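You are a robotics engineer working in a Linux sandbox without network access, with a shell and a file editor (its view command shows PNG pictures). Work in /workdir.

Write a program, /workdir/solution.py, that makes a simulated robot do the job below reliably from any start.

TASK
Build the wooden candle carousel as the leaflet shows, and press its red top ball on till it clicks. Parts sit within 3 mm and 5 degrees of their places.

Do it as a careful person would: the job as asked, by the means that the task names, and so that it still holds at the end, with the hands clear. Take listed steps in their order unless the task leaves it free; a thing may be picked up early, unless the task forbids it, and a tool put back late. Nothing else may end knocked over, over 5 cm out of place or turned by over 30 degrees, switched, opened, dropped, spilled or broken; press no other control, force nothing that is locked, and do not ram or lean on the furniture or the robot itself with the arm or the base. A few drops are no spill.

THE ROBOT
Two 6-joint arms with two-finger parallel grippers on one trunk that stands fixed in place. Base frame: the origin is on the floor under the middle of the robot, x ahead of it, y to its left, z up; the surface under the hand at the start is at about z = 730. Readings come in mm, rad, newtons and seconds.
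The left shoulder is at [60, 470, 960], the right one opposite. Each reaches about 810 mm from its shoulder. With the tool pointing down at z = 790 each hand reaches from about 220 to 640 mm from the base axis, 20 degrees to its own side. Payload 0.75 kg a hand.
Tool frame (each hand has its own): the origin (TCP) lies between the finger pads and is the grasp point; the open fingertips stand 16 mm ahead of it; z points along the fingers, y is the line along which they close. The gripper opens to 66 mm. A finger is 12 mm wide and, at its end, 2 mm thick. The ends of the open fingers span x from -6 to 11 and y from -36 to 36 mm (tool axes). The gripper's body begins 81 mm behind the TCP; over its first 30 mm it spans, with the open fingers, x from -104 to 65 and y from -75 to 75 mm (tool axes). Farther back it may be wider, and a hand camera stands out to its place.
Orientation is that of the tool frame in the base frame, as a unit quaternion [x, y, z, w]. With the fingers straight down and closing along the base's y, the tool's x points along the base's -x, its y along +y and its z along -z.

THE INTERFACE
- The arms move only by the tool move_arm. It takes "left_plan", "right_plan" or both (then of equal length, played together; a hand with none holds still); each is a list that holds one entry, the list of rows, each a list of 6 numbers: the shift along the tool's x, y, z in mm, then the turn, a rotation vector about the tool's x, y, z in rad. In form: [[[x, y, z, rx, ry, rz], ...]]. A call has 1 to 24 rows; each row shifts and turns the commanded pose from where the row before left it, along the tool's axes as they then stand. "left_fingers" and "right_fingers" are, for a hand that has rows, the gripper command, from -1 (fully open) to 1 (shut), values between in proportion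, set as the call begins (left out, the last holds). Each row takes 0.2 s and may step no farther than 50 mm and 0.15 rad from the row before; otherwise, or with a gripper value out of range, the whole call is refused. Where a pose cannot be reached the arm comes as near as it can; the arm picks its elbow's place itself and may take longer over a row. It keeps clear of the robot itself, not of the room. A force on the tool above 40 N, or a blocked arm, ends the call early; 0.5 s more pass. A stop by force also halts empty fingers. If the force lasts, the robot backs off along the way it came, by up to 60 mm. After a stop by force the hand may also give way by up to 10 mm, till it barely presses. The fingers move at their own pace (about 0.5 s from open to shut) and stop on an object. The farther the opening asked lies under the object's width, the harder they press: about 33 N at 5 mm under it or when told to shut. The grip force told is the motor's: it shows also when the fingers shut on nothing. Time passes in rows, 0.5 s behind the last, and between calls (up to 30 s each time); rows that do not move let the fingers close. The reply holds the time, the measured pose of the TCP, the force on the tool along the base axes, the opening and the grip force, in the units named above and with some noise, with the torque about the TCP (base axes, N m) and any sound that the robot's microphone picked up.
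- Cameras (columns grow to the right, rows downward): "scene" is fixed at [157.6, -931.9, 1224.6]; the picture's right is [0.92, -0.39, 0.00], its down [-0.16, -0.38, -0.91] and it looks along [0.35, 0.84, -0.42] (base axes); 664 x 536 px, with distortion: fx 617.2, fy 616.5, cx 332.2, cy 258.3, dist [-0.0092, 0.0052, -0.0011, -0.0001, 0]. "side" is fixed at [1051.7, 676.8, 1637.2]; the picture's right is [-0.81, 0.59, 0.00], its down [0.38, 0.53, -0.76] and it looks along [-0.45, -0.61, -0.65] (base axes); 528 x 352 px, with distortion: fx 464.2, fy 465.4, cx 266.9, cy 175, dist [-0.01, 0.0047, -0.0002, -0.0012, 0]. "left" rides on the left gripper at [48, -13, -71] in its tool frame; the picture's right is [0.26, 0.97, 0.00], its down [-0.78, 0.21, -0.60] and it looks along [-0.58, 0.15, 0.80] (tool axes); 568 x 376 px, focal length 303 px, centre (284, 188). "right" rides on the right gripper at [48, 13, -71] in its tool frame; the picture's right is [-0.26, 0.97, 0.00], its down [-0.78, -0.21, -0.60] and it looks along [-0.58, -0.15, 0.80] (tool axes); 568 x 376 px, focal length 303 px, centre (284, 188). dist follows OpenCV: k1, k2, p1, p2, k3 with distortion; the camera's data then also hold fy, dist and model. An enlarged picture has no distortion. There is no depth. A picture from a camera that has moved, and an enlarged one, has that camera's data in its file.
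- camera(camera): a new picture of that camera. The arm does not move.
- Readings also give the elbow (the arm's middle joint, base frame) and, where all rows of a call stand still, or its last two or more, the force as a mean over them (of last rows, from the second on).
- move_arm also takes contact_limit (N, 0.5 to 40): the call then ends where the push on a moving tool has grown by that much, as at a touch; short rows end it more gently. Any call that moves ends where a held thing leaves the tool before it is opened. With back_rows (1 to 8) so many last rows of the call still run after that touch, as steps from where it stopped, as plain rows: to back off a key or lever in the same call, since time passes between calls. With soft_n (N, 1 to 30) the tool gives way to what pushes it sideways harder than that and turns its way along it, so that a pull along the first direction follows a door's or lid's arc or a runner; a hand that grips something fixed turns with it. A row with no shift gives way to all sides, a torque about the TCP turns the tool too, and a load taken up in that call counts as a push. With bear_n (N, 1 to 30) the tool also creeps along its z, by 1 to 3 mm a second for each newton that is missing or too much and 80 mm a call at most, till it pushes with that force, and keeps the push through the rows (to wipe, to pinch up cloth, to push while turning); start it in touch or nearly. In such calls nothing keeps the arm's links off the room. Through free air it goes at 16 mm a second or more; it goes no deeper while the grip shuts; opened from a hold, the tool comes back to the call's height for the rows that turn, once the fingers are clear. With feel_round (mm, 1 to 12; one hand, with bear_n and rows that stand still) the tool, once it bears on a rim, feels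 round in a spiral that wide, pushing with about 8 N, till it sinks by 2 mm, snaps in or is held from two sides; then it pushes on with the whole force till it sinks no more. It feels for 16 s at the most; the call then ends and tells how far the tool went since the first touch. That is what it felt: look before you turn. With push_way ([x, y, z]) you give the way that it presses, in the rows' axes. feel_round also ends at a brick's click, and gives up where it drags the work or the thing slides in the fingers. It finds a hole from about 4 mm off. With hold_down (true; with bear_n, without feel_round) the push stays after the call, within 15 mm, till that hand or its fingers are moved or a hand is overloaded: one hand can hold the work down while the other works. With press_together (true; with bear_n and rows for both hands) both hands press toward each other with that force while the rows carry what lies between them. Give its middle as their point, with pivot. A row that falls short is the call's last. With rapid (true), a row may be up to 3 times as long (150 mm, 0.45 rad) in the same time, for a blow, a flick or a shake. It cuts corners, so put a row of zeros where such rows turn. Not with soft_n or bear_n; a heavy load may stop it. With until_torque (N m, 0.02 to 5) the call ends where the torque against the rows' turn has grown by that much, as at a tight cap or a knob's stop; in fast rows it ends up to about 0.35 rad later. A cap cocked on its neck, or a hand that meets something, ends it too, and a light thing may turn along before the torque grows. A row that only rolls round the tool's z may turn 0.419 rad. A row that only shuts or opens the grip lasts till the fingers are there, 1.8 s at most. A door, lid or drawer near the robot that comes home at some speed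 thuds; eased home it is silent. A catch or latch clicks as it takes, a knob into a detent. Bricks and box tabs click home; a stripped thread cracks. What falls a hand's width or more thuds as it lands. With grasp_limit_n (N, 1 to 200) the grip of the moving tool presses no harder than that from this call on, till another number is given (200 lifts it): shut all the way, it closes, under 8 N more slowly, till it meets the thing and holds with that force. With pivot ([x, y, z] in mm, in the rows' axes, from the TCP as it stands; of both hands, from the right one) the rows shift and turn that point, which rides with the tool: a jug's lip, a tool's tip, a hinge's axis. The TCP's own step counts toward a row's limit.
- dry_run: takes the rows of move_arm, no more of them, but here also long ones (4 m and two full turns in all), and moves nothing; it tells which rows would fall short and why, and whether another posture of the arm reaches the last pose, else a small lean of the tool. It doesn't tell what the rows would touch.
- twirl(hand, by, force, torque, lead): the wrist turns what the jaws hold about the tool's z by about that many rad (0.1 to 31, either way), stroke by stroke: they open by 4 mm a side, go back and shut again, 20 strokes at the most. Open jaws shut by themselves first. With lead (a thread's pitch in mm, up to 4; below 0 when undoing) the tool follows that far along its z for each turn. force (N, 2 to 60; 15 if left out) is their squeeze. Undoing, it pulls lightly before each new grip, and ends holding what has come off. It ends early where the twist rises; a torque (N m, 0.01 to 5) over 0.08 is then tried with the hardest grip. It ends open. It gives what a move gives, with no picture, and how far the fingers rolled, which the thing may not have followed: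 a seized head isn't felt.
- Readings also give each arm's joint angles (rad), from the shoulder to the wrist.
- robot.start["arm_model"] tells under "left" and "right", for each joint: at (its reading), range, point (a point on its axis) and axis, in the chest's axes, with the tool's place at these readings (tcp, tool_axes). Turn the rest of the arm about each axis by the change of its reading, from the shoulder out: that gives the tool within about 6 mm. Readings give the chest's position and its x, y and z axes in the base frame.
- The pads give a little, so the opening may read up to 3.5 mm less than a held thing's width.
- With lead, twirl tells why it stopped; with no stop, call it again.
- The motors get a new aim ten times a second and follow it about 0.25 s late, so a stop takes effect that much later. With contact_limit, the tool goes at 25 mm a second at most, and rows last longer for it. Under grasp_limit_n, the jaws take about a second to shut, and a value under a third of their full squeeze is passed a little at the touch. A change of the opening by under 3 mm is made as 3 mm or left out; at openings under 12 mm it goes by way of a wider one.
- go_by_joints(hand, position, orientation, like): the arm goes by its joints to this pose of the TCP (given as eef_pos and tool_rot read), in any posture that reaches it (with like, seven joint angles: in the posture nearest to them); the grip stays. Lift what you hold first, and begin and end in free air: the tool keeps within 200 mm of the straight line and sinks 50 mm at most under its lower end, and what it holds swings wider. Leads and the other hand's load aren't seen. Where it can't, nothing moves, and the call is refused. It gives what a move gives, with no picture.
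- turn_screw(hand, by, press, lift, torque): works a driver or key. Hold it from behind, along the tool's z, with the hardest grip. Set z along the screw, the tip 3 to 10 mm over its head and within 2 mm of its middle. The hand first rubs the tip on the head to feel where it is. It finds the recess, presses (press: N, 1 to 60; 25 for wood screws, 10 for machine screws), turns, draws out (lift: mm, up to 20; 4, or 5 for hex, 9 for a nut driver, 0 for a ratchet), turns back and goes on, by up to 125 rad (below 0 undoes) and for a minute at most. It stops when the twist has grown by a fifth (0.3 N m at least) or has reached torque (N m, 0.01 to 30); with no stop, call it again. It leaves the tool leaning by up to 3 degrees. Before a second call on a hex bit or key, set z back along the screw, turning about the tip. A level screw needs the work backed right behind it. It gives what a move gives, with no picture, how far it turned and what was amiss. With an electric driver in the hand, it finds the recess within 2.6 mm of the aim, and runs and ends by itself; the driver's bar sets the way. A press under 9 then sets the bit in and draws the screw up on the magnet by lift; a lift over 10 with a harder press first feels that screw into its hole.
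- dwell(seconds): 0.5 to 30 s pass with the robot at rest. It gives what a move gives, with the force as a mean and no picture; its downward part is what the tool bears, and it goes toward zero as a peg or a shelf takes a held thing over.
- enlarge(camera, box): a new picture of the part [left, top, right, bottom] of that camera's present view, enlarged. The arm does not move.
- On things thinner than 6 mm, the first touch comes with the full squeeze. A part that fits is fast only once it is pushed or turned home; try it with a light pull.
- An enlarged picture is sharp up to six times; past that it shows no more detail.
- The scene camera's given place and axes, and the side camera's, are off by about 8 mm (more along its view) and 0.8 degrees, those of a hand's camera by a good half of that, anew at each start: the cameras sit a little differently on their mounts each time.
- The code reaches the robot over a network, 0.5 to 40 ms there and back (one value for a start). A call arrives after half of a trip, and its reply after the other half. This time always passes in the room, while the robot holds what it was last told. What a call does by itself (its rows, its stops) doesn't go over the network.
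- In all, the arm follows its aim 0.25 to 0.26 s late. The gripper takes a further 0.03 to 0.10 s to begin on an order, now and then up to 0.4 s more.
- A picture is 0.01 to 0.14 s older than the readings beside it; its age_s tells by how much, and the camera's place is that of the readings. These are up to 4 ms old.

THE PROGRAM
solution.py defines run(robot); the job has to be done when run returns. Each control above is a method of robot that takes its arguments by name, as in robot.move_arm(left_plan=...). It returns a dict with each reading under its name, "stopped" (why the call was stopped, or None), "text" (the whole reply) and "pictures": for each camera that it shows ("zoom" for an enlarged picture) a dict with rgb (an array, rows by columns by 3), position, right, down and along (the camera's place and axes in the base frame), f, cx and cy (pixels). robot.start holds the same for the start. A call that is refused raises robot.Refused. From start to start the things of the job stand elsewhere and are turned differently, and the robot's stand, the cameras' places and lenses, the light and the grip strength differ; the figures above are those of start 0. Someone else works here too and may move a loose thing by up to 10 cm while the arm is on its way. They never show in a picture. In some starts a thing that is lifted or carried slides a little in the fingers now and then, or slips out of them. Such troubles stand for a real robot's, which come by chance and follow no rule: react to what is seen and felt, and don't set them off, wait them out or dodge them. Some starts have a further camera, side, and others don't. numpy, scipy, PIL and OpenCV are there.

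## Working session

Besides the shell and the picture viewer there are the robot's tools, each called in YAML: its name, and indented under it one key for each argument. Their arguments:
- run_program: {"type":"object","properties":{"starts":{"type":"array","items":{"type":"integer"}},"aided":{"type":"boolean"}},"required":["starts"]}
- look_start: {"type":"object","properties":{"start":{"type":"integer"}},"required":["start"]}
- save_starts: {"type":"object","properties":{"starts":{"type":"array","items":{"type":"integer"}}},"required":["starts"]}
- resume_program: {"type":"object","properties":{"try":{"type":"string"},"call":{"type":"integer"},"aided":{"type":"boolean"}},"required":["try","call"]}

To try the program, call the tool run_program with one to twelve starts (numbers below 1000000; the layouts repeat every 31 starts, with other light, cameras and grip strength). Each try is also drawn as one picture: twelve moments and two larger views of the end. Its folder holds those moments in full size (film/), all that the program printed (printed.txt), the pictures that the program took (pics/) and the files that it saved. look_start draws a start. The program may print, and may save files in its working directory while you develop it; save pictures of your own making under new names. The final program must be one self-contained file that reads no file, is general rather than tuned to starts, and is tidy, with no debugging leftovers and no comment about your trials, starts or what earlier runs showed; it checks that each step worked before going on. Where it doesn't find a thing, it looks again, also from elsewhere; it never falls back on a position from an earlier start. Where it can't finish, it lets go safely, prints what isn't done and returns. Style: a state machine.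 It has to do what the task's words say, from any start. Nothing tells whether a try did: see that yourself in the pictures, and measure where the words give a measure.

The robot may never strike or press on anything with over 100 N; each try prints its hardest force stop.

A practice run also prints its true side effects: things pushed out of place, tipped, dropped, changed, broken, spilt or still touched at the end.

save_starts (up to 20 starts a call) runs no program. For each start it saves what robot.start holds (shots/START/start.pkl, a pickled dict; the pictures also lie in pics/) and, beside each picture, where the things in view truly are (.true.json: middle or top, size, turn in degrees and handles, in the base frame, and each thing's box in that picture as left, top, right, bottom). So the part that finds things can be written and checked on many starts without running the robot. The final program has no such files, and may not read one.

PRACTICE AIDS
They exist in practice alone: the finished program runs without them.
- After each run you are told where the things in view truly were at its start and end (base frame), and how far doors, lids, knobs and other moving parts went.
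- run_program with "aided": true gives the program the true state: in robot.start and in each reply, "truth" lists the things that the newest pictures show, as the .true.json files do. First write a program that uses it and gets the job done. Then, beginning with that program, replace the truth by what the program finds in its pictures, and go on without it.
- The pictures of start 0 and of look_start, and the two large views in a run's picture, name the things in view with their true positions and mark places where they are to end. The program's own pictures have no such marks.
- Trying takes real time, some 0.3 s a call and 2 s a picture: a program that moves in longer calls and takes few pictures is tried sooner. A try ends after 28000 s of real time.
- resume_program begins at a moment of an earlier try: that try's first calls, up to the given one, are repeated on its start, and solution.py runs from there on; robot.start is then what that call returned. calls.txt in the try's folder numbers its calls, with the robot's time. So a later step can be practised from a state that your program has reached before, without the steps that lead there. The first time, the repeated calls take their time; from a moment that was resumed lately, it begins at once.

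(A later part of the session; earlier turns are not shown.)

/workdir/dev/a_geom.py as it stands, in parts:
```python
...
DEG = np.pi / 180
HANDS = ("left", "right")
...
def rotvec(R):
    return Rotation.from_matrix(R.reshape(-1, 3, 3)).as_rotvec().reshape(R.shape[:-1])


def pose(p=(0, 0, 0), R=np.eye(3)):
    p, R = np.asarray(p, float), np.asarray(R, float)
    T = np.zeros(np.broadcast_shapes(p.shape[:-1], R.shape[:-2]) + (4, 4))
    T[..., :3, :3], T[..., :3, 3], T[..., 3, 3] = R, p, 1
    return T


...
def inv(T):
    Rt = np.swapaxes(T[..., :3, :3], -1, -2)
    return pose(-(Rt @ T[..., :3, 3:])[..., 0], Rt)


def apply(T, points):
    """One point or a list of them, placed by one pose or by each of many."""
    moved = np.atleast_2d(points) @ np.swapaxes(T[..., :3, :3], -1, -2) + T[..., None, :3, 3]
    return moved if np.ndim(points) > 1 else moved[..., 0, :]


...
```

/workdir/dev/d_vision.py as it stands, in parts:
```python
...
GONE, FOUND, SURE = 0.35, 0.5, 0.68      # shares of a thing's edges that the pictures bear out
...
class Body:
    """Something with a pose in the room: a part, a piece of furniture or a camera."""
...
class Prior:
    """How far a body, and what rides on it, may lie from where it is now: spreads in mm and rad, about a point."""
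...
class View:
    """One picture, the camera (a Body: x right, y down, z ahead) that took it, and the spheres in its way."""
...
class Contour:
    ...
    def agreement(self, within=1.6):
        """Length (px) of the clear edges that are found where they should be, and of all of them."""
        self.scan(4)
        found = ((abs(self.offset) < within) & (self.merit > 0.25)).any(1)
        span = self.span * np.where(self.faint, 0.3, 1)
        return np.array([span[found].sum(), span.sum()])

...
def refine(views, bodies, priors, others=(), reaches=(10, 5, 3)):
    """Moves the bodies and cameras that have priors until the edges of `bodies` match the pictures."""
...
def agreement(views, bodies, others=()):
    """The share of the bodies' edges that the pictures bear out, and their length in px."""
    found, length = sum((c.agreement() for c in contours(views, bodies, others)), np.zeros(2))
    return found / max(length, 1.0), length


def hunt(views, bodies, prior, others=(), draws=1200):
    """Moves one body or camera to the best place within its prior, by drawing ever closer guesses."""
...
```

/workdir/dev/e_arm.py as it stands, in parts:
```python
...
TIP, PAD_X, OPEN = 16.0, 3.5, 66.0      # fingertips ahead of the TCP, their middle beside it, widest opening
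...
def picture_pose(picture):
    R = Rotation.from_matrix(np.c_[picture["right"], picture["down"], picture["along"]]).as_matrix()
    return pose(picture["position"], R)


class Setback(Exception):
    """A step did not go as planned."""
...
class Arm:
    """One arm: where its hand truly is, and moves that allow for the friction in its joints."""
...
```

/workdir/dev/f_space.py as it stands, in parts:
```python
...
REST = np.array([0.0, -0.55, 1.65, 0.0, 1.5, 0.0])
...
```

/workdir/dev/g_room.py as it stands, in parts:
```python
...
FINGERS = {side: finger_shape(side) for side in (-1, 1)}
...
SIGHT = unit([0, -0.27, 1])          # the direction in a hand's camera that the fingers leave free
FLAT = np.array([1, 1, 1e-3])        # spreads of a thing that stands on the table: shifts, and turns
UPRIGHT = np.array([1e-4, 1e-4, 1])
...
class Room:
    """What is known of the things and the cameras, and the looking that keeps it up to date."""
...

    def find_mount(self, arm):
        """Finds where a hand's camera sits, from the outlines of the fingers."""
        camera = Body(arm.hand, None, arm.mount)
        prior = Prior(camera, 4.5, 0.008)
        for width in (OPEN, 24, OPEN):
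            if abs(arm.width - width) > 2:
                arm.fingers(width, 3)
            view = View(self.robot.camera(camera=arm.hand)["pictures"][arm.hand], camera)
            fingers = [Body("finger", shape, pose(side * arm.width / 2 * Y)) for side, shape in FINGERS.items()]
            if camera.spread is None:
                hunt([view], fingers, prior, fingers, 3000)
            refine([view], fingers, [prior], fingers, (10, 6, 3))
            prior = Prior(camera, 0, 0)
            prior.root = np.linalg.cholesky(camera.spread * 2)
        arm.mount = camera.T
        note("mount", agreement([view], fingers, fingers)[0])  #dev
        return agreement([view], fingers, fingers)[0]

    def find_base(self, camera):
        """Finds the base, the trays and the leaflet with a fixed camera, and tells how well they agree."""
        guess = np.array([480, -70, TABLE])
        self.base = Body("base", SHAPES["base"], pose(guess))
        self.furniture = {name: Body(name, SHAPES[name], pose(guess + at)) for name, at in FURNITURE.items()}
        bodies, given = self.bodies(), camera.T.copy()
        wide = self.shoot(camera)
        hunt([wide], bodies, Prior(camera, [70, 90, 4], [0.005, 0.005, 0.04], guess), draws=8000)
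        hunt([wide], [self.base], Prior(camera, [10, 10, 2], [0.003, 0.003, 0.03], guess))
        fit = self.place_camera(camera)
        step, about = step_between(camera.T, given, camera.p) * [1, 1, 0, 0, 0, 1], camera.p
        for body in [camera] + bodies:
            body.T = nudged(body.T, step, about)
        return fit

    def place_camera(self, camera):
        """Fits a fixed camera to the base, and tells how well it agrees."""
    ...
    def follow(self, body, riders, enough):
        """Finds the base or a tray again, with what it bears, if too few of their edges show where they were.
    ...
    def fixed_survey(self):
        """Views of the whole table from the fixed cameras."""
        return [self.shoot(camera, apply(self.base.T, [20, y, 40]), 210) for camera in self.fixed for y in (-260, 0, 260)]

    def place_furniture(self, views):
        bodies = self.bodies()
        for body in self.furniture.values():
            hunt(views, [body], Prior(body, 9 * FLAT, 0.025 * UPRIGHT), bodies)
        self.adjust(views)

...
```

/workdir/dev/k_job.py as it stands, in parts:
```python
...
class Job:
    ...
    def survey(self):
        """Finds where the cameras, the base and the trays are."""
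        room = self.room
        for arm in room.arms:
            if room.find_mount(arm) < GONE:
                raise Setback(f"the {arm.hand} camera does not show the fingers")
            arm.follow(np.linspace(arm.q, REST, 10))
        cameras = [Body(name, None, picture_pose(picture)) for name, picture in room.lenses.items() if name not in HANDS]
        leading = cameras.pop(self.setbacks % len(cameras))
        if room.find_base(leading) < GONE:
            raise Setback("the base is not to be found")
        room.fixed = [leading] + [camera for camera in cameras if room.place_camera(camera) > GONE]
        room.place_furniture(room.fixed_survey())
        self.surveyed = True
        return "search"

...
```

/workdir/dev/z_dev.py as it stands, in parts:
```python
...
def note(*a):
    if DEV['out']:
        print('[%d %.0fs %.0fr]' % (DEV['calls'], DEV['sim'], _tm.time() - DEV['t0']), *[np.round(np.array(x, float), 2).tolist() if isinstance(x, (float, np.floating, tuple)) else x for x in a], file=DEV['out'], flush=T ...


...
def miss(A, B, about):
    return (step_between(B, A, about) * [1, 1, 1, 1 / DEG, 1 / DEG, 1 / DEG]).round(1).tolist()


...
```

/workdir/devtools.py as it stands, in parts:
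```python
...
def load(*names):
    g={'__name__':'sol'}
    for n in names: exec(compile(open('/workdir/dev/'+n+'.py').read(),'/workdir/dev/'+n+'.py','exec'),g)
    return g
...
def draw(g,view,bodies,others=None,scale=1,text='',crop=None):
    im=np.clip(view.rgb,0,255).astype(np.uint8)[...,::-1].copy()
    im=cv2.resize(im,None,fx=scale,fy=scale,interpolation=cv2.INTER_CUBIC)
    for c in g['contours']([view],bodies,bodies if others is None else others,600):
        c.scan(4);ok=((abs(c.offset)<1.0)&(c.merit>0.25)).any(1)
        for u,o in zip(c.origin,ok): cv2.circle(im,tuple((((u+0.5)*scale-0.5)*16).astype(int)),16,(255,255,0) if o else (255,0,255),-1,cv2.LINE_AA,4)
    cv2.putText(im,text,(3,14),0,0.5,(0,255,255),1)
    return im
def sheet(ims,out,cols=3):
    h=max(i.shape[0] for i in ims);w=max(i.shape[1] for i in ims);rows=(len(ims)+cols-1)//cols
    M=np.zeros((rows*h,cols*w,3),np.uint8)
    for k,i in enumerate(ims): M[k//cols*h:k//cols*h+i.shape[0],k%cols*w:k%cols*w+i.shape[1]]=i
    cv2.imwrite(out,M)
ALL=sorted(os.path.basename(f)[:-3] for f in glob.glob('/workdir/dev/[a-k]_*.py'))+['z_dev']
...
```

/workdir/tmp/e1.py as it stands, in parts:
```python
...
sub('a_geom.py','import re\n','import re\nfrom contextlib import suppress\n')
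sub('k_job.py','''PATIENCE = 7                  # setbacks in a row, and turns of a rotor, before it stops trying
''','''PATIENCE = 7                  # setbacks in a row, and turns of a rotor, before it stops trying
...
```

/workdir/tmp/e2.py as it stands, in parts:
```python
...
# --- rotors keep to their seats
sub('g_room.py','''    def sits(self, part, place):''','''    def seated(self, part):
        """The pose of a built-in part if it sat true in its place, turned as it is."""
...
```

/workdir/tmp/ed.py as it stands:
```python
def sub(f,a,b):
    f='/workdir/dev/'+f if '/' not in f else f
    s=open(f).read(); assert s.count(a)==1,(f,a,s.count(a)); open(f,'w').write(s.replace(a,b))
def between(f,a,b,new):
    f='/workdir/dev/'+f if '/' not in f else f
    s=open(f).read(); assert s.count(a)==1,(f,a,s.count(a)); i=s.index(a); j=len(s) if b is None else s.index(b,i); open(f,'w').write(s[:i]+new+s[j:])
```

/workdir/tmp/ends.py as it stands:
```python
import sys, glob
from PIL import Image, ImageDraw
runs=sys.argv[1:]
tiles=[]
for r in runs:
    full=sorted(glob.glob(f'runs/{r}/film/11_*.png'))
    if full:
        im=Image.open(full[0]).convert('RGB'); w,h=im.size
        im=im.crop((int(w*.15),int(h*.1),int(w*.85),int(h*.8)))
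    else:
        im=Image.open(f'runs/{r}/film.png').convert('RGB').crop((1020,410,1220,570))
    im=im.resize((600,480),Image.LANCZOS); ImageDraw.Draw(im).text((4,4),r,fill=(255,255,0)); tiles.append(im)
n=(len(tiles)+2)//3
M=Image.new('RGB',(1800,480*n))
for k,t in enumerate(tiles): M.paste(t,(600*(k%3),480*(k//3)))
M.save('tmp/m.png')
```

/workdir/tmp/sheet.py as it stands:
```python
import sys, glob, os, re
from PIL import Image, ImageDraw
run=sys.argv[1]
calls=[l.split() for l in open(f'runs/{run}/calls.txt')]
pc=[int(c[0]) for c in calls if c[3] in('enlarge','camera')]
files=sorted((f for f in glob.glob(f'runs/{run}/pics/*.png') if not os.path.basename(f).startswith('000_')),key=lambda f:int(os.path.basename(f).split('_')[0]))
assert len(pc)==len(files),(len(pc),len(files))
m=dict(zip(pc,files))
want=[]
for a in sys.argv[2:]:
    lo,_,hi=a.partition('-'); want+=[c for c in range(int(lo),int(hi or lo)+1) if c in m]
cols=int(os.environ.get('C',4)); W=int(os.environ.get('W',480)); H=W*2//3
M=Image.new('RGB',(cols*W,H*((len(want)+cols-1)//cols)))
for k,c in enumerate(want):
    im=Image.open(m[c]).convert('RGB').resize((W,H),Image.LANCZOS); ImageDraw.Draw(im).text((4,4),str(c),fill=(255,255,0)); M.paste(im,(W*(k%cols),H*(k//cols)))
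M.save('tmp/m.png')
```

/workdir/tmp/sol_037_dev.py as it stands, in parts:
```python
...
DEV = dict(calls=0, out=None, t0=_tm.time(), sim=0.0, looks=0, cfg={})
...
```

View /workdir/tmp/m.png

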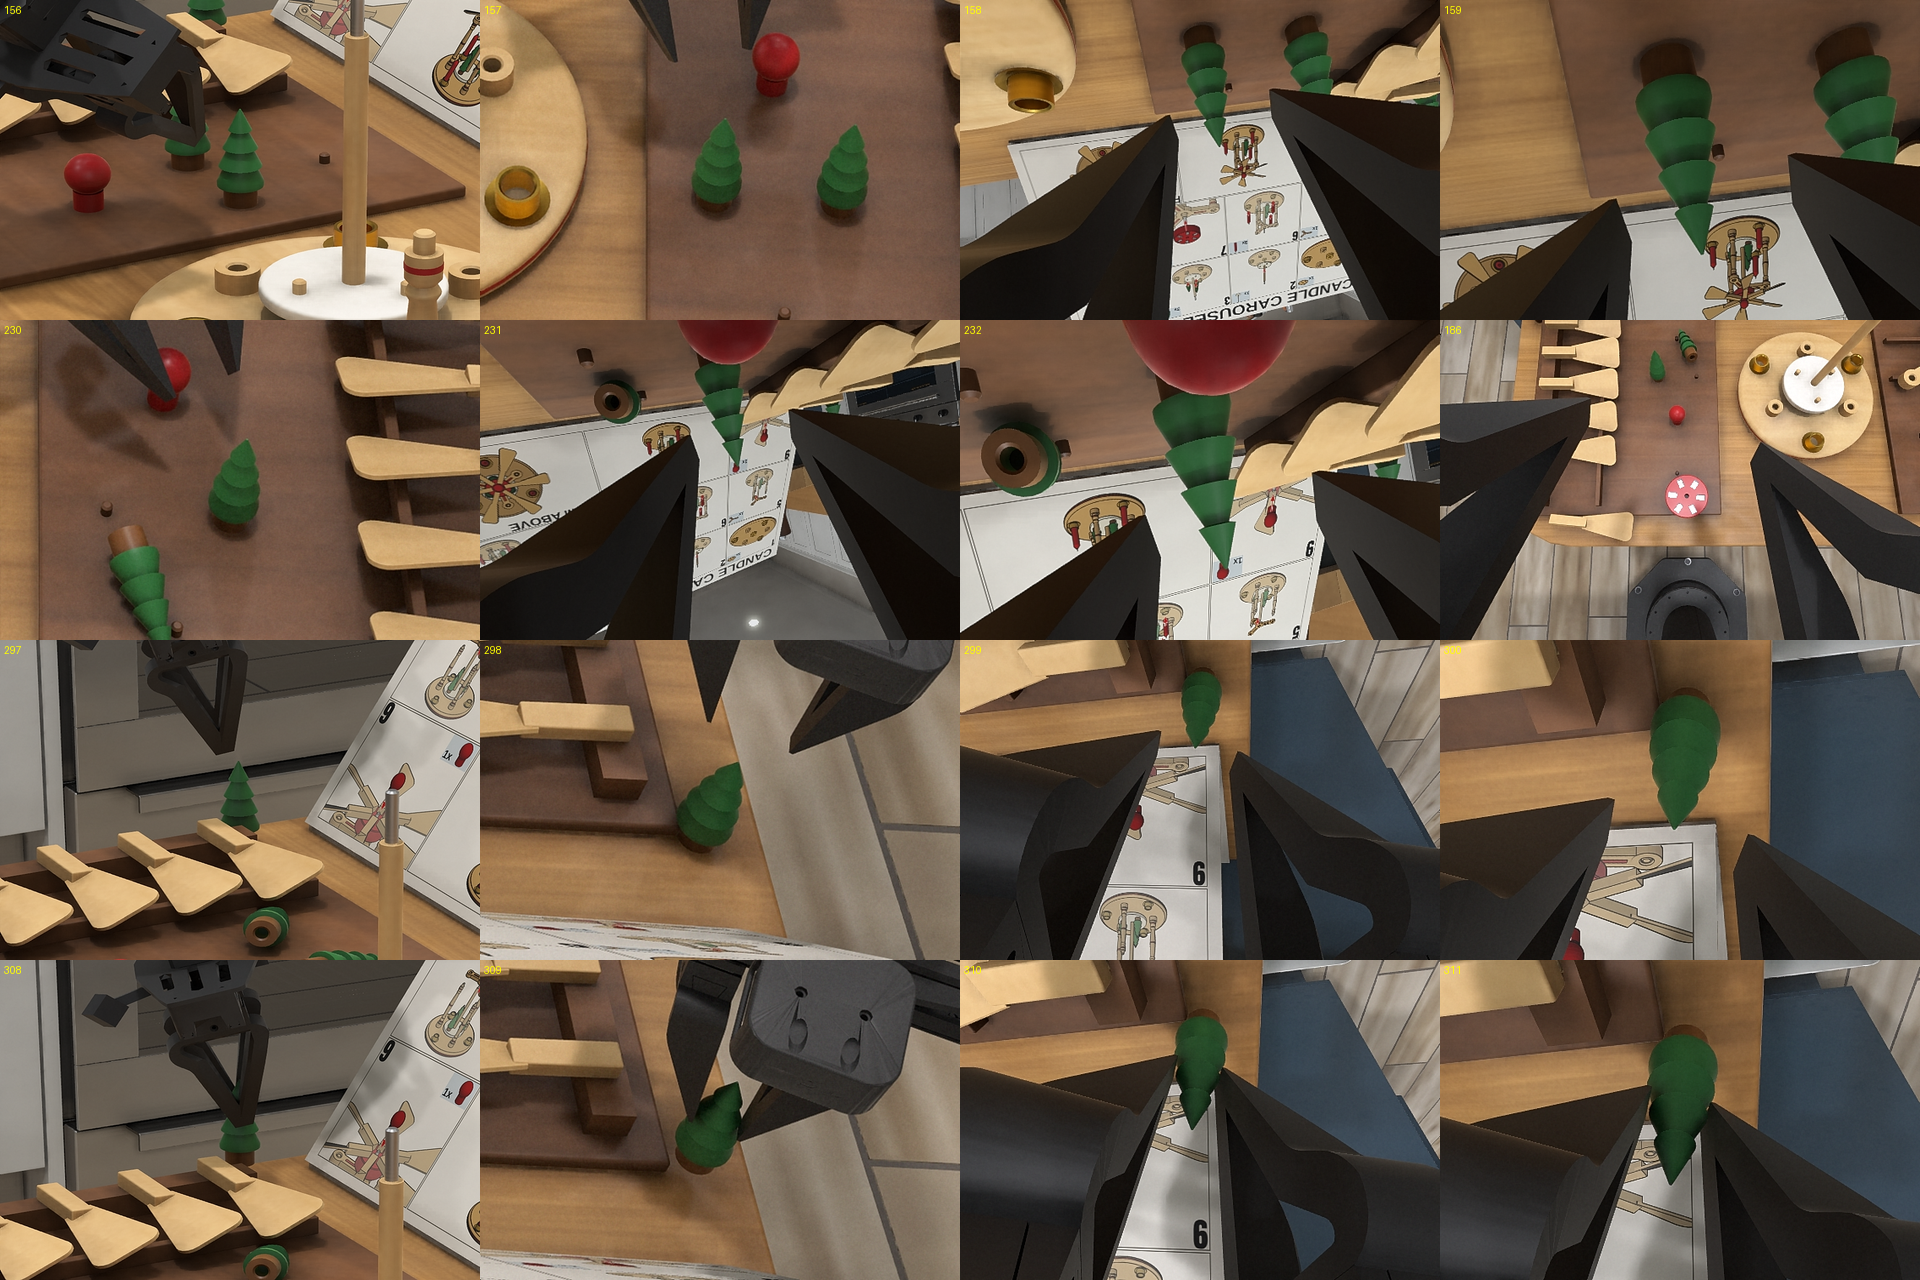

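```bash
cd /workdir && cat devtools.py | head -60; ls shots | tr '\n' ' '; cat runs/051_start93/pics/001_left.json; echo; cat runs/051_start93/pics/000_left.json; echo; cat runs/051_start93/pics/008_right.json
```

```text
import pickle,glob,sys,time,os
import numpy as np, cv2
np.set_printoptions(suppress=True,linewidth=200,precision=3)
def load(*names):
    g={'__name__':'sol'}
    for n in names: exec(compile(open('/workdir/dev/'+n+'.py').read(),'/workdir/dev/'+n+'.py','exec'),g)
    return g
def camT(p):
    T=np.eye(4);R=np.c_[p['right'],p['down'],p['along']];U,_,V=np.linalg.svd(R);T[:3,:3]=U@V;T[:3,3]=p['position'];return T
def draw(g,view,bodies,others=None,scale=1,text='',crop=None):
    im=np.clip(view.rgb,0,255).astype(np.uint8)[...,::-1].copy()
    im=cv2.resize(im,None,fx=scale,fy=scale,interpolation=cv2.INTER_CUBIC)
    for c in g['contours']([view],bodies,bodies if others is None else others,600):
        c.scan(4);ok=((abs(c.offset)<1.0)&(c.merit>0.25)).any(1)
        for u,o in zip(c.origin,ok): cv2.circle(im,tuple((((u+0.5)*scale-0.5)*16).astype(int)),16,(255,255,0) if o else (255,0,255),-1,cv2.LINE_AA,4)
    cv2.putText(im,text,(3,14),0,0.5,(0,255,255),1)
    return im
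def sheet(ims,out,cols=3):
    h=max(i.shape[0] for i in ims);w=max(i.shape[1] for i in ims);rows=(len(ims)+cols-1)//cols
    M=np.zeros((rows*h,cols*w,3),np.uint8)
    for k,i in enumerate(ims): M[k//cols*h:k//cols*h+i.shape[0],k%cols*w:k%cols*w+i.shape[1]]=i
    cv2.imwrite(out,M)
ALL=sorted(os.path.basename(f)[:-3] for f in glob.glob('/workdir/dev/[a-k]_*.py'))+['z_dev']
def room_from(g,start,path=None):
    """Room rebuilt from a survey pickle, with its views."""
    path=path or sorted(glob.glob(f'/workdir/runs/*_start{start}/log.pkl'))[-1]
    d=pickle.load(open(path,'rb'))
    class R: pass
    r=R();r.start=pickle.load(open(f'/workdir/shots/{start}/start.pkl','rb'))
    room=g['Room'](r);B=g['Body']
    cams=[B(n,None,T) for n,T in d['cams']];room.fixed=[c for c in cams if c.name not in g['HANDS']]
    bodies=[B(n,g['SHAPES'][n],T) for n,T in d['bodies']]
    room.base=bodies[0];room.furniture={b.name:b for b in bodies[1:4]}
    for a,(e,db,m,q) in zip(room.arms,d['arms']): a.errors,a.doubt,a.mount,a.q=e,db,m,q;a.command=q.copy()
    views=[]
    for c,rgb,f,centre,screen in d['views']:
        v=g['View'](dict(rgb=rgb,f=f,cx=centre[0]+.5,cy=centre[1]+.5),cams[c]);v.rgb=rgb.astype(np.float32);v.screen=screen.astype(np.float32);views.append(v)
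    return room,views
def job_from(g,path):
    class R: pass
    return g['load_job']('/workdir/'+path,R())
def saved_views(g,room,run,numbers):
    """Views of saved pictures, with camera priors; hand cameras placed by the room's calibration."""
    import json
    views,priors,cams=[],[],{}
    for n in numbers:
        d=json.load(open(f'/workdir/runs/{run}/pics/{n:03d}_zoom.json'));d['rgb']=cv2.imread(f'/workdir/runs/{run}/pics/{n:03d}_zoom.png')[...,::-1]
        T=g['picture_pose'](d);name=None
        for k,l in room.lenses.items():
            if k not in g['HANDS'] and np.linalg.norm(T[:3,3]-l['position'])<1: name=k
        if name:
            if name not in cams:
                cams[name]=g['Body'](name,None,[f for f in room.fixed if f.name==name][0].T);priors.append(g['Prior'](cams[name],.4,.002,room.base.p))
        else:
            for a in room.arms:
                if a.hand in cams and np.linalg.norm(cams[a.hand].raw-T[:3,3])<1: name=a.hand
            if name is None:
                a=[a for a in room.arms if a.hand not in cams][0];name=a.hand
                st=pickle.load(open('/workdir/shots/0/start.pkl','rb'))
                m=g['inv'](g['pose'](st[a.hand+'_eef_pos'],g['Rotation'].from_quat(st[a.hand+'_tool_rot']).as_matrix()))@g['picture_pose'](st['pictures'][a.hand])
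0 1 10 11 12 13 14 15 16 17 18 19 2 3 310 341 372 4 403 5 6 7 8 9 {"position": [347.0, 127.4, 1037.3], "right": [-0.2546, 0.967, 0.0125], "down": [0.7813, 0.198, 0.5919], "along": [0.5698, 0.1605, -0.8059], "f": 303.2, "cx": 284.0, "cy": 188.0, "age_s": 0.042}
{"position": [347.0, 127.4, 1037.3], "right": [-0.2546, 0.967, 0.0125], "down": [0.7813, 0.198, 0.5919], "along": [0.5698, 0.1605, -0.8059], "f": 303.2, "cx": 284.0, "cy": 188.0, "age_s": 0.025}
{"position": [280.6, -121.2, 1067.2], "right": [0.2537, 0.9672, -0.012], "down": [0.7786, -0.1968, 0.5958], "along": [0.5739, -0.1605, -0.8031], "f": 303.2, "cx": 284.0, "cy": 188.0, "age_s": 0.039}
```

save_starts:
  starts: [93]

```text
shots/93: start.pkl, pics/000_scene.true.json, pics/000_right.true.json, pics/000_left.true.json, pics/000_side.true.json
```

```bash
cd /workdir && cat > tmp/mnt.py <<'E'
import sys,json,pickle,glob; sys.path.insert(0,'/workdir')
from devtools import *
g=load(*ALL); globals().update({k:v for k,v in g.items() if not k.startswith('__')})
def pic(run,n,h):
    d=json.load(open(f'runs/{run}/pics/{n:03d}_{h}.json'));d['rgb']=cv2.imread(f'runs/{run}/pics/{n:03d}_{h}.png')[...,::-1];return d
st=pickle.load(open('shots/93/start.pkl','rb'))
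ims=[]
for run in sys.argv[1:]:
  for h,ns in (('left',(1,3,5)),('right',(8,10,12))):
    class R: start=st
    arm=Arm(R,h,[]); m0=arm.mount.copy()
    camera=Body(h,None,m0); prior=Prior(camera,4.5,0.008)
    for n,w in zip(ns,(65.9,24,65.9)):
        view=View(pic(run,n,h),camera)
        fingers=[Body('finger',s,pose(side*w/2*Y)) for side,s in FINGERS.items()]
        if camera.spread is None: hunt([view],fingers,prior,fingers,3000)
        refine([view],fingers,[prior],fingers,(10,6,3))
        prior=Prior(camera,0,0);prior.root=np.linalg.cholesky(camera.spread*2)
        print(run,h,n,miss(camera.T,m0,m0[:3,3]),np.round(agreement([view],fingers,fingers),2))
        if run==sys.argv[1]: ims.append(draw(g,view,fingers))
sheet(ims,'tmp/m.png')
E
./py tmp/mnt.py 051_start93 051_start49 051_start46
```

```text
051_start93 left 1 [-0.7, 2.2, -3.5, 0.0, -0.1, -0.2] [  0.94 650.21]
051_start93 left 3 [-0.7, 1.9, -3.3, -0.1, -0.1, -0.3] [  0.87 562.2 ]
051_start93 left 5 [-0.6, 1.8, -3.6, -0.1, -0.1, -0.3] [  0.94 641.23]
051_start93 right 8 [0.0, -5.1, -0.8, 0.1, -0.0, 0.0] [  0.5  646.31]
051_start93 right 10 [-0.1, -5.5, -0.0, 0.1, -0.0, -0.1] [  0.03 586.54]
051_start93 right 12 [0.0, -5.5, 0.0, 0.2, -0.1, -0.1] [  0.48 651.13]
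051_start49 left 1 [2.7, 2.9, -5.6, -0.1, -0.1, 0.1] [  0.95 615.28]
051_start49 left 3 [2.8, 2.8, -5.8, -0.2, -0.1, 0.1] [  0.96 536.24]
051_start49 left 5 [2.9, 2.9, -6.1, -0.2, -0.2, 0.1] [  0.95 609.9 ]
051_start49 right 8 [-2.0, -1.3, 4.0, -0.2, -0.3, 0.2] [  0.97 694.62]
051_start49 right 10 [-1.8, -1.1, 4.3, -0.1, -0.5, 0.3] [  0.96 627.14]
051_start49 right 12 [-1.6, -1.3, 4.1, -0.2, -0.6, 0.2] [  0.94 700.66]
051_start46 left 1 [-4.0, -3.2, 3.2, -0.0, -0.0, 0.3] [  0.93 711.33]
051_start46 left 3 [-4.0, -3.5, 3.2, -0.3, 0.0, 0.2] [  0.91 614.17]
051_start46 left 5 [-4.0, -3.4, 3.1, -0.2, 0.0, 0.3] [  0.93 706.78]
051_start46 right 8 [0.1, 3.6, 2.6, 0.1, 0.0, -0.4] [  0.91 687.42]
051_start46 right 10 [0.1, 3.6, 2.6, 0.2, -0.0, -0.4] [  0.95 596.56]
051_start46 right 12 [0.1, 3.5, 2.5, 0.1, -0.0, -0.5] [  0.92 682.59]
```

View /workdir/tmp/m.png

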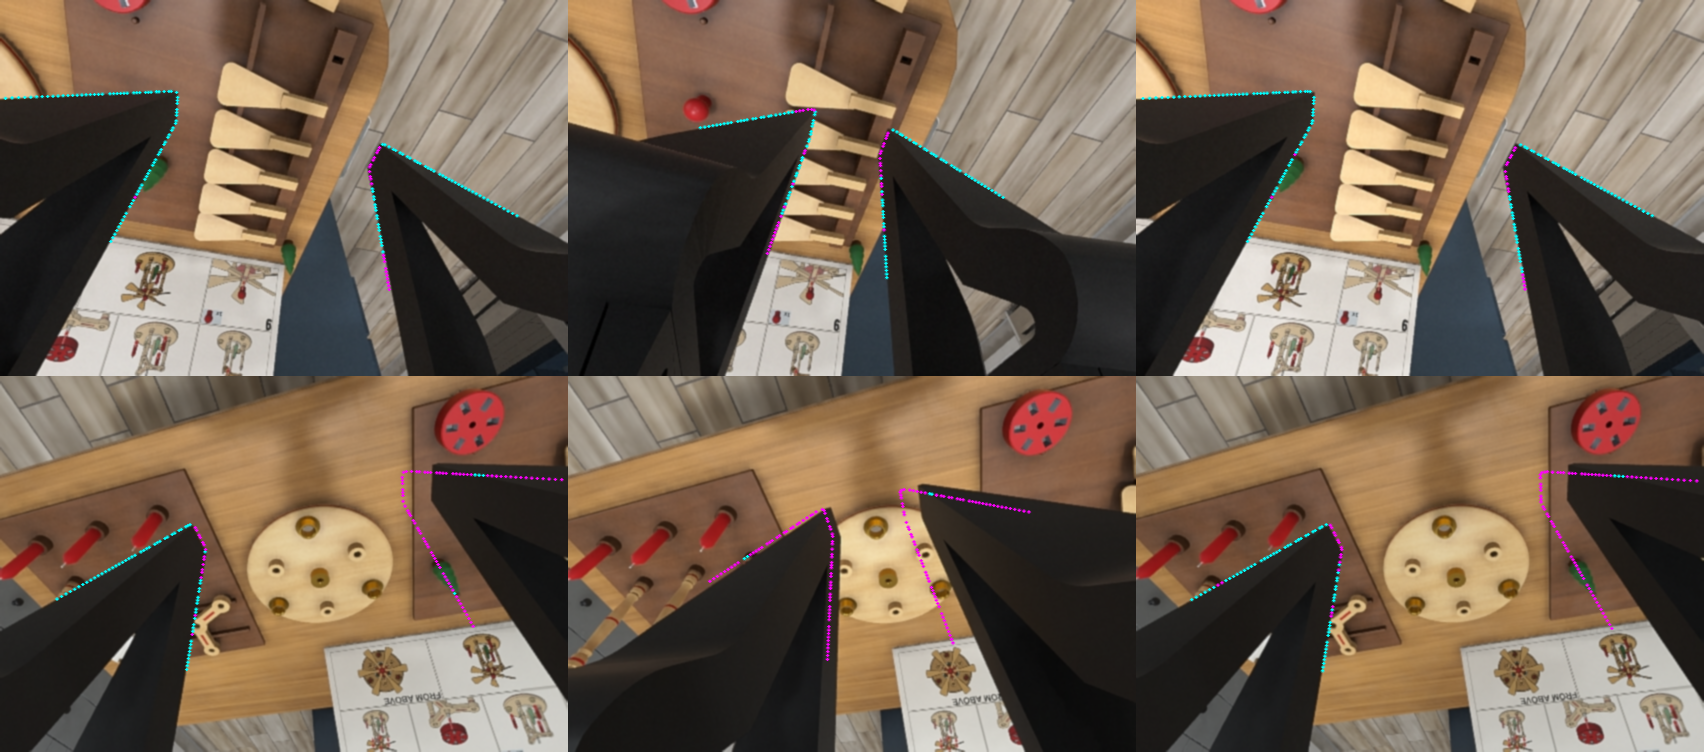

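save_starts:
  starts: [1000,1001,1002,1003,1004,1005,1006,1007,1008,1009,1010,1011,1012,1013,1014,1015,1016,1017,1018,1019]

```text
shots/1000: start.pkl, pics/000_scene.true.json, pics/000_right.true.json, pics/000_left.true.json, pics/000_side.true.json
shots/1001: start.pkl, pics/000_scene.true.json, pics/000_right.true.json, pics/000_left.true.json, pics/000_side.true.json
shots/1002: start.pkl, pics/000_scene.true.json, pics/000_right.true.json, pics/000_left.true.json, pics/000_side.true.json
shots/1003: start.pkl, pics/000_scene.true.json, pics/000_right.true.json, pics/000_left.true.json, pics/000_side.true.json
shots/1004: start.pkl, pics/000_scene.true.json, pics/000_right.true.json, pics/000_left.true.json, pics/000_side.true.json
shots/1005: start.pkl, pics/000_scene.true.json, pics/000_right.true.json, pics/000_left.true.json, pics/000_side.true.json
shots/1006: start.pkl, pics/000_scene.true.json, pics/000_right.true.json, pics/000_left.true.json, pics/000_side.true.json
shots/1007: start.pkl, pics/000_scene.true.json, pics/000_right.true.json, pics/000_left.true.json, pics/000_side.true.json
shots/1008: start.pkl, pics/000_scene.true.json, pics/000_right.true.json, pics/000_left.true.json, pics/000_side.true.json
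shots/1009: start.pkl, pics/000_scene.true.json, pics/000_right.true.json, pics/000_left.true.json, pics/000_side.true.json
shots/1010: start.pkl, pics/000_scene.true.json, pics/000_right.true.json, pics/000_left.true.json, pics/000_side.true.json
shots/1011: start.pkl, pics/000_scene.true.json, pics/000_right.true.json, pics/000_left.true.json, pics/000_side.true.json
shots/1012: start.pkl, pics/000_scene.true.json, pics/000_right.true.json, pics/000_left.true.json, pics/000_side.true.json
shots/1013: start.pkl, pics/000_scene.true.json, pics/000_right.true.json, pics/000_left.true.json, pics/000_side.true.json
shots/1014: start.pkl, pics/000_scene.true.json, pics/000_right.true.json, pics/000_left.true.json, pics/000_side.true.json
shots/1015: start.pkl, pics/000_scene.true.json, pics/000_right.true.json, pics/000_left.true.json, pics/000_side.true.json
shots/1016: start.pkl, pics/000_scene.true.json, pics/000_right.true.json, pics/000_left.true.json, pics/000_side.true.json
shots/1017: start.pkl, pics/000_scene.true.json, pics/000_right.true.json, pics/000_left.true.json, pics/000_side.true.json
shots/1018: start.pkl, pics/000_scene.true.json, pics/000_right.true.json, pics/000_left.true.json, pics/000_side.true.json
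shots/1019: start.pkl, pics/000_scene.true.json, pics/000_right.true.json, pics/000_left.true.json, pics/000_side.true.json
```

save_starts:
  starts: [1020,1021,1022,1023,1024,1025,1026,1027,1028,1029,1030,1031,1032,1033,1034,1035,1036,1037,1038,1039]

```text
shots/1020: start.pkl, pics/000_scene.true.json, pics/000_right.true.json, pics/000_left.true.json, pics/000_side.true.json
shots/1021: start.pkl, pics/000_scene.true.json, pics/000_right.true.json, pics/000_left.true.json, pics/000_side.true.json
shots/1022: start.pkl, pics/000_scene.true.json, pics/000_right.true.json, pics/000_left.true.json, pics/000_side.true.json
shots/1023: start.pkl, pics/000_scene.true.json, pics/000_right.true.json, pics/000_left.true.json, pics/000_side.true.json
shots/1024: start.pkl, pics/000_scene.true.json, pics/000_right.true.json, pics/000_left.true.json, pics/000_side.true.json
shots/1025: start.pkl, pics/000_scene.true.json, pics/000_right.true.json, pics/000_left.true.json, pics/000_side.true.json
shots/1026: start.pkl, pics/000_scene.true.json, pics/000_right.true.json, pics/000_left.true.json, pics/000_side.true.json
shots/1027: start.pkl, pics/000_scene.true.json, pics/000_right.true.json, pics/000_left.true.json, pics/000_side.true.json
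shots/1028: start.pkl, pics/000_scene.true.json, pics/000_right.true.json, pics/000_left.true.json, pics/000_side.true.json
shots/1029: start.pkl, pics/000_scene.true.json, pics/000_right.true.json, pics/000_left.true.json, pics/000_side.true.json
shots/1030: start.pkl, pics/000_scene.true.json, pics/000_right.true.json, pics/000_left.true.json, pics/000_side.true.json
shots/1031: start.pkl, pics/000_scene.true.json, pics/000_right.true.json, pics/000_left.true.json, pics/000_side.true.json
shots/1032: start.pkl, pics/000_scene.true.json, pics/000_right.true.json, pics/000_left.true.json, pics/000_side.true.json
shots/1033: start.pkl, pics/000_scene.true.json, pics/000_right.true.json, pics/000_left.true.json, pics/000_side.true.json
shots/1034: start.pkl, pics/000_scene.true.json, pics/000_right.true.json, pics/000_left.true.json, pics/000_side.true.json
shots/1035: start.pkl, pics/000_scene.true.json, pics/000_right.true.json, pics/000_left.true.json, pics/000_side.true.json
shots/1036: start.pkl, pics/000_scene.true.json, pics/000_right.true.json, pics/000_left.true.json, pics/000_side.true.json
shots/1037: start.pkl, pics/000_scene.true.json, pics/000_right.true.json, pics/000_left.true.json, pics/000_side.true.json
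shots/1038: start.pkl, pics/000_scene.true.json, pics/000_right.true.json, pics/000_left.true.json, pics/000_side.true.json
shots/1039: start.pkl, pics/000_scene.true.json, pics/000_right.true.json, pics/000_left.true.json, pics/000_side.true.json
```

```bash
cd /workdir && cat > tmp/mnt2.py <<'E'
import sys,json,pickle,glob; sys.path.insert(0,'/workdir')
from devtools import *
g=load(*ALL); globals().update({k:v for k,v in g.items() if not k.startswith('__')})
rows=[]
for s in sorted(os.listdir('shots'),key=int):
  st=pickle.load(open(f'shots/{s}/start.pkl','rb'))
  for h in HANDS:
    class R: start=st
    arm=Arm(R,h,[]); m0=arm.mount.copy()
    camera=Body(h,None,m0); view=View(st['pictures'][h],camera)
    fingers=[Body('finger',sh,pose(side*arm.width/2*Y)) for side,sh in FINGERS.items()]
    res=[]
    for shift in (4.5,[5,5,9],[8,8,14]):
        camera.T=m0.copy(); prior=Prior(camera,shift,0.008,axes=m0[:3,:3]) if shift!=4.5 else Prior(camera,4.5,0.008)
        hunt([view],fingers,prior,fingers,3000)
        refine([view],fingers,[prior],fingers,(10,6,3))
        res.append((agreement([view],fingers,fingers)[0],min(agreement([view],[f],fingers)[0] for f in fingers),(inv(m0)@camera.T)))
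    b=max(res,key=first); d=np.r_[b[2][:3,3],rotvec(b[2][:3,:3])/DEG]; rows.append(np.r_[d,b[0],b[1]])
    if min(r[0] for r in res)<0.8 or b[1]<0.72 or np.linalg.norm(d[:3])>11: print(s,h,[(round(float(r[0]),2),round(float(r[1]),2)) for r in res],d.round(1))
rows=np.array(rows);print(len(rows),'mean',rows.mean(0),'\nsd',rows.std(0),'\nmin',rows.min(0),'\nmax',rows.max(0))
E
time ./py tmp/mnt2.py
```

```text
9 left [(0.5, 0.05), (0.91, 0.82), (0.91, 0.83)] [ 6.6 -3.5 16.5  0.2 -0.  -0.4]
15 left [(0.93, 0.86), (0.93, 0.85), (0.93, 0.85)] [ 0.3  9.5  8.9 -0.1 -0.1  0.1]
93 right [(0.64, 0.37), (0.85, 0.83), (0.87, 0.86)] [-8.2 -0.2 12.2  0.  -0.   0.1]
1009 left [(0.95, 0.9), (0.98, 0.96), (0.99, 0.99)] [ -1.1   0.  -12.9  -0.2  -0.    0.2]
1012 left [(0.95, 0.92), (0.99, 0.99), (0.98, 0.97)] [ -1.1  -5.1 -10.   -0.   -0.    0. ]
1013 right [(0.94, 0.89), (0.95, 0.92), (0.95, 0.92)] [ 4.4 -3.6 -9.7  0.   0.1 -0. ]
1018 left [(0.96, 0.93), (0.98, 0.96), (0.98, 0.96)] [  2.   -5.1 -14.9  -0.2  -0.   -0.2]
1019 left [(0.89, 0.76), (0.9, 0.79), (0.9, 0.79)] [-4.2  5.  10.4 -0.1 -0.1 -0.3]
1038 right [(0.92, 0.86), (0.9, 0.82), (0.91, 0.84)] [-0.5 -6.  10.8  0.1  0.1  0.2]
130 mean [ 0.23  0.15  0.08 -0.08 -0.   -0.01  0.94  0.91] 
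sd [2.87 2.91 5.46 0.12 0.07 0.24 0.03 0.04] 
min [ -8.25  -6.01 -14.85  -0.31  -0.16  -0.53   0.87   0.79] 
max [ 7.19  9.55 16.49  0.3   0.16  0.6   1.    1.  ]
real	0m42.325s
user	0m41.844s
sys	0m0.504s
```

```bash
cd /workdir && ./py - <<'E'
import sys; sys.path.insert(0,'tmp')
from ed import sub, between
between('g_room.py','    def find_mount(self, arm):','    def find_base(self, camera):','''    def find_mount(self, arm):
        """Finds where a hand's camera sits, from the outlines of the fingers. Tells whether each of them bears that out."""
        camera, sights, fits = Body(arm.hand, None, arm.mount), [], []
        for width in (OPEN, 24, OPEN):
            if abs(arm.width - width) > 2:
                arm.fingers(width, 3)
            sights.append(([View(self.robot.camera(camera=arm.hand)["pictures"][arm.hand], camera)],
                           [Body("finger", shape, pose(side * arm.width / 2 * Y)) for side, shape in FINGERS.items()]))
        for scale, (views, fingers) in product((1.5, 2.5, 1, 4), sights):
            camera.T = arm.mount
            prior = Prior(camera, MOUNT_SPREAD, 0.008, axes=arm.mount[:3, :3])
            hunt(views, fingers, Prior(camera, scale * MOUNT_SPREAD, 0.008, axes=arm.mount[:3, :3]), fingers, 4000)
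            for views, fingers in sights:
                refine(views, fingers, [prior], fingers, (10, 6, 3))
                prior = Prior(camera, 0, 0)
                prior.root = np.linalg.cholesky(camera.spread * 2)
            fits.append((min(agreement(views, [finger], fingers)[0] for views, fingers in sights for finger in fingers), camera.T))
            if fits[-1][0] > SURE:
                break
        share, mount = max(fits, key=first)
        note("mount", share, len(fits), (inv(arm.mount) @ mount)[:3, 3].round(1))  #dev
        if share > FOUND:
            arm.mount = mount
        return share > FOUND

''')
sub('g_room.py','FLAT = np.array([1, 1, 1e-3])','MOUNT_SPREAD = np.array([4, 4, 7])   # of a hand\'s camera about its given place, in its own axes\nFLAT = np.array([1, 1, 1e-3])')
sub('k_job.py','''            if room.find_mount(arm) < GONE:
                raise Setback(f"the {arm.hand} camera does not show the fingers")
            arm.follow(np.linspace(arm.q, REST, 10))
''','''            found = room.find_mount(arm)
            arm.follow(np.linspace(arm.q, REST, 10))
            if not found:
                raise Setback(f"the {arm.hand} camera does not show the fingers")
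''')
E
cat > tmp/mnt3.py <<'E'
import sys,json,pickle,glob; sys.path.insert(0,'/workdir')
from devtools import *
g=load(*ALL); globals().update({k:v for k,v in g.items() if not k.startswith('__')})
DEV['out']=sys.stdout
def pic(run,n,h):
    d=json.load(open(f'runs/{run}/pics/{n:03d}_{h}.json'));d['rgb']=cv2.imread(f'runs/{run}/pics/{n:03d}_{h}.png')[...,::-1];return d
st=pickle.load(open('shots/93/start.pkl','rb'))
for run in sys.argv[1:]:
    q=[pic(run,n,h) for h,ns in (('left',(1,3,5)),('right',(8,10,12))) for n in ns]
    class R:
        start=st
        def camera(self,camera): return {'pictures':{camera:q.pop(0)}}
    room=Room(R())
    for arm in room.arms:
        arm.fingers=lambda w,r,arm=arm:setattr(arm,'width',min(w,65.9))
        room.find_mount(arm)
E
./py tmp/mnt3.py 051_start{93,49,46,43,41,33}; grep -h " camera " runs/0[34]*/log.txt | awk '{print $5,$6}' | sort | uniq -c | tr '\n' ';'; cat runs/051_start93/pics/016_zoom.json; ./py -c "
from PIL import Image
print([Image.open('runs/051_start93/pics/%03d_zoom.png'%n).size for n in (15,16,17)])"
```

```text
[0 0s 0r] mount 0.89 1 [ 1.6  3.  -2.3]
[0 0s 0r] mount 0.83 1 [-8.4 -0.3 12. ]
[0 0s 1r] mount 0.92 1 [ 3.5  2.  -6.2]
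[0 0s 1r] mount 0.88 1 [-0.8 -1.   4.4]
[0 0s 1r] mount 0.88 1 [-4.3  0.5  4.4]
[0 0s 1r] mount 0.87 1 [ 3.4 -2.3  1.4]
[0 0s 2r] mount 0.85 1 [-6.4 -2.4 -6. ]
[0 0s 2r] mount 0.87 1 [ 0.6 -2.1  1.1]
      1 scene 0.76;      1 scene 0.78;      1 scene 0.79;      1 scene 0.8;      1 scene 0.83;      1 scene 0.86;      2 scene 0.87;      5 scene 0.88;      2 scene 0.89;      2 scene 0.9;      1 scene 0.91;      1 scene 0.92;      4 scene 0.93;      1 scene 0.94;      1 side 0.59;      1 side 0.63;      1 side 0.72;      1 side 0.77;      2 side 0.78;      3 side 0.81;      5 side 0.82;      5 side 0.83;      1 side 0.84;      2 side 0.85;      2 side 0.87;{"position": [-46.2, -1183.0, 1398.1], "right": [0.8935, -0.4492, 0.0], "down": [-0.1879, -0.3737, -0.9083], "along": [0.408, 0.8115, -0.4183], "f": 2900.1, "cx": 189.2, "cy": 64.5, "age_s": 0.079}[(664, 536), (664, 536), (528, 354)]Traceback (most recent call last):
  File "/workdir/tmp/mnt3.py", line 9, in <module>
    q=[pic(run,n,h) for h,ns in (('left',(1,3,5)),('right',(8,10,12))) for n in ns]
       ~~~^^^^^^^^^
  File "/workdir/tmp/mnt3.py", line 6, in pic
    d=json.load(open(f'runs/{run}/pics/{n:03d}_{h}.json'));d['rgb']=cv2.imread(f'runs/{run}/pics/{n:03d}_{h}.png')[...,::-1];return d
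                ~~~~^^^^^^^^^^^^^^^^^^^^^^^^^^^^^^^^^^^^^
FileNotFoundError: [Errno 2] No such file or directory: 'runs/051_start41/pics/008_right.json'
```

```bash
cd /workdir && head -c 700 shots/1000/pics/000_side.true.json; echo; cat > tmp/fix1.py <<'E'
import sys,json,pickle,glob; sys.path.insert(0,'/workdir')
from devtools import *
g=load(*ALL); globals().update({k:v for k,v in g.items() if not k.startswith('__')})
class R:
    def __init__(s,st): s.start=st
    def enlarge(s,camera,box):
        p=s.start['pictures'][camera]; h,w=p['rgb'].shape[:2]; k=w/(box[2]-box[0])
        K=np.array([[p['f'],0,p['cx']-.5],[0,p.get('fy',p['f']),p['cy']-.5],[0,0,1]])
        z=dict(f=p['f']*k,cx=(p['cx']-box[0])*k,cy=(p['cy']-box[1])*k)
        N=np.array([[z['f'],0,z['cx']-.5],[0,z['f'],z['cy']-.5],[0,0,1]])
        m=cv2.initUndistortRectifyMap(K,np.array(p.get('dist',[0]*5),float),None,N,(w,h),cv2.CV_32FC1)
        z['rgb']=cv2.remap(p['rgb'],*m,cv2.INTER_LANCZOS4)
        return {'pictures':{'zoom':z}}
S=sorted(os.listdir('shots'),key=int)
if sys.argv[1] in '01': S=S[int(sys.argv[1])::2]
else: S=sys.argv[2:]
for s in S:
    st=pickle.load(open(f'shots/{s}/start.pkl','rb')); room=Room(R(st))
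    cams=[Body(n,None,picture_pose(p)) for n,p in room.lenses.items() if n not in HANDS]
    given=[c.T.copy() for c in cams]
    fits=[room.find_base(cams[0])]+[room.place_camera(c) for c in cams[1:]]
    room.fixed=cams; room.place_furniture(room.fixed_survey())
    out=[]
    for c,f,G in zip(cams,fits,given):
        tr=json.load(open(f'shots/{s}/pics/000_{c.name}.true.json')); tr=tr if isinstance(tr,list) else tr['things']
        b=[t for t in tr if 'base' in t['name']][0]; B=pose(np.r_[b['middle'][:2],730])
        e=[]
        for t in tr:
            if any(k in t['name'] for k in('candle','post','tree')):
                l=apply(inv(c.T)@room.base.T@inv(B),t['middle']);p=room.lenses[c.name]
                e.append(np.linalg.norm(np.r_[p['cx'],p['cy']]+p['f']*l[:2]/l[2]-np.reshape(t['box'],(2,2)).mean(0)))
        off=apply(inv(G),room.base.p)-apply(inv(c.T),room.base.p)
        out.append('%s %.2f e%.1f %s'%(c.name,f,np.median(e),off.round().astype(int).tolist()))
    print(s,*out,flush=True)
E
(./py tmp/fix1.py 0 > tmp/f0.txt 2>&1 & ./py tmp/fix1.py 1 > tmp/f1.txt 2>&1; wait); cat tmp/f0.txt tmp/f1.txt | sort -n
```

```text
{"time_s": 0.0, "things": [{"name": "carousel base", "centre": [485.0, 0.0, 744.0], "size": [190.0, 190.0, 29.0], "yaw": -90.0, "tilt": 0, "foot_top_z": [730.0, 759.0], "box": [226, 159, 300, 226]}, {"name": "carousel turntable", "centre": [555.0, -327.0, 829.0], "size": [80.0, 80.0, 181.0], "yaw": -90.0, "tilt": 0, "foot_top_z": [739.0, 920.0], "box": [127, 111, 163, 164]}, {"name": "little fir tree", "centre": [510.0, 207.0, 767.0], "size": [22.0, 22.0, 58.0], "yaw": -90.0, "tilt": 0, "foot_top_z": [738.0, 796.0], "box": [325, 231, 335, 243]}, {"name": "turned post", "centre": [420.0, -172.0, 811.0], "size": [14.0, 14.0, 144.0], "yaw":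 -90.0, "tilt": 0, "foot_top_z": [739.0, 883.0], "box":
                                                              ~^^^^^^^^^^
                                                              ~^^^^^^^^^^
    b=[t for t in tr if 'base' in t['name']][0]; B=pose(np.r_[b['middle'][:2],730])
    b=[t for t in tr if 'base' in t['name']][0]; B=pose(np.r_[b['middle'][:2],730])
  File "/workdir/tmp/fix1.py", line 26, in <module>
  File "/workdir/tmp/fix1.py", line 26, in <module>
KeyError: 'middle'
KeyError: 'middle'
Traceback (most recent call last):
Traceback (most recent call last):
```

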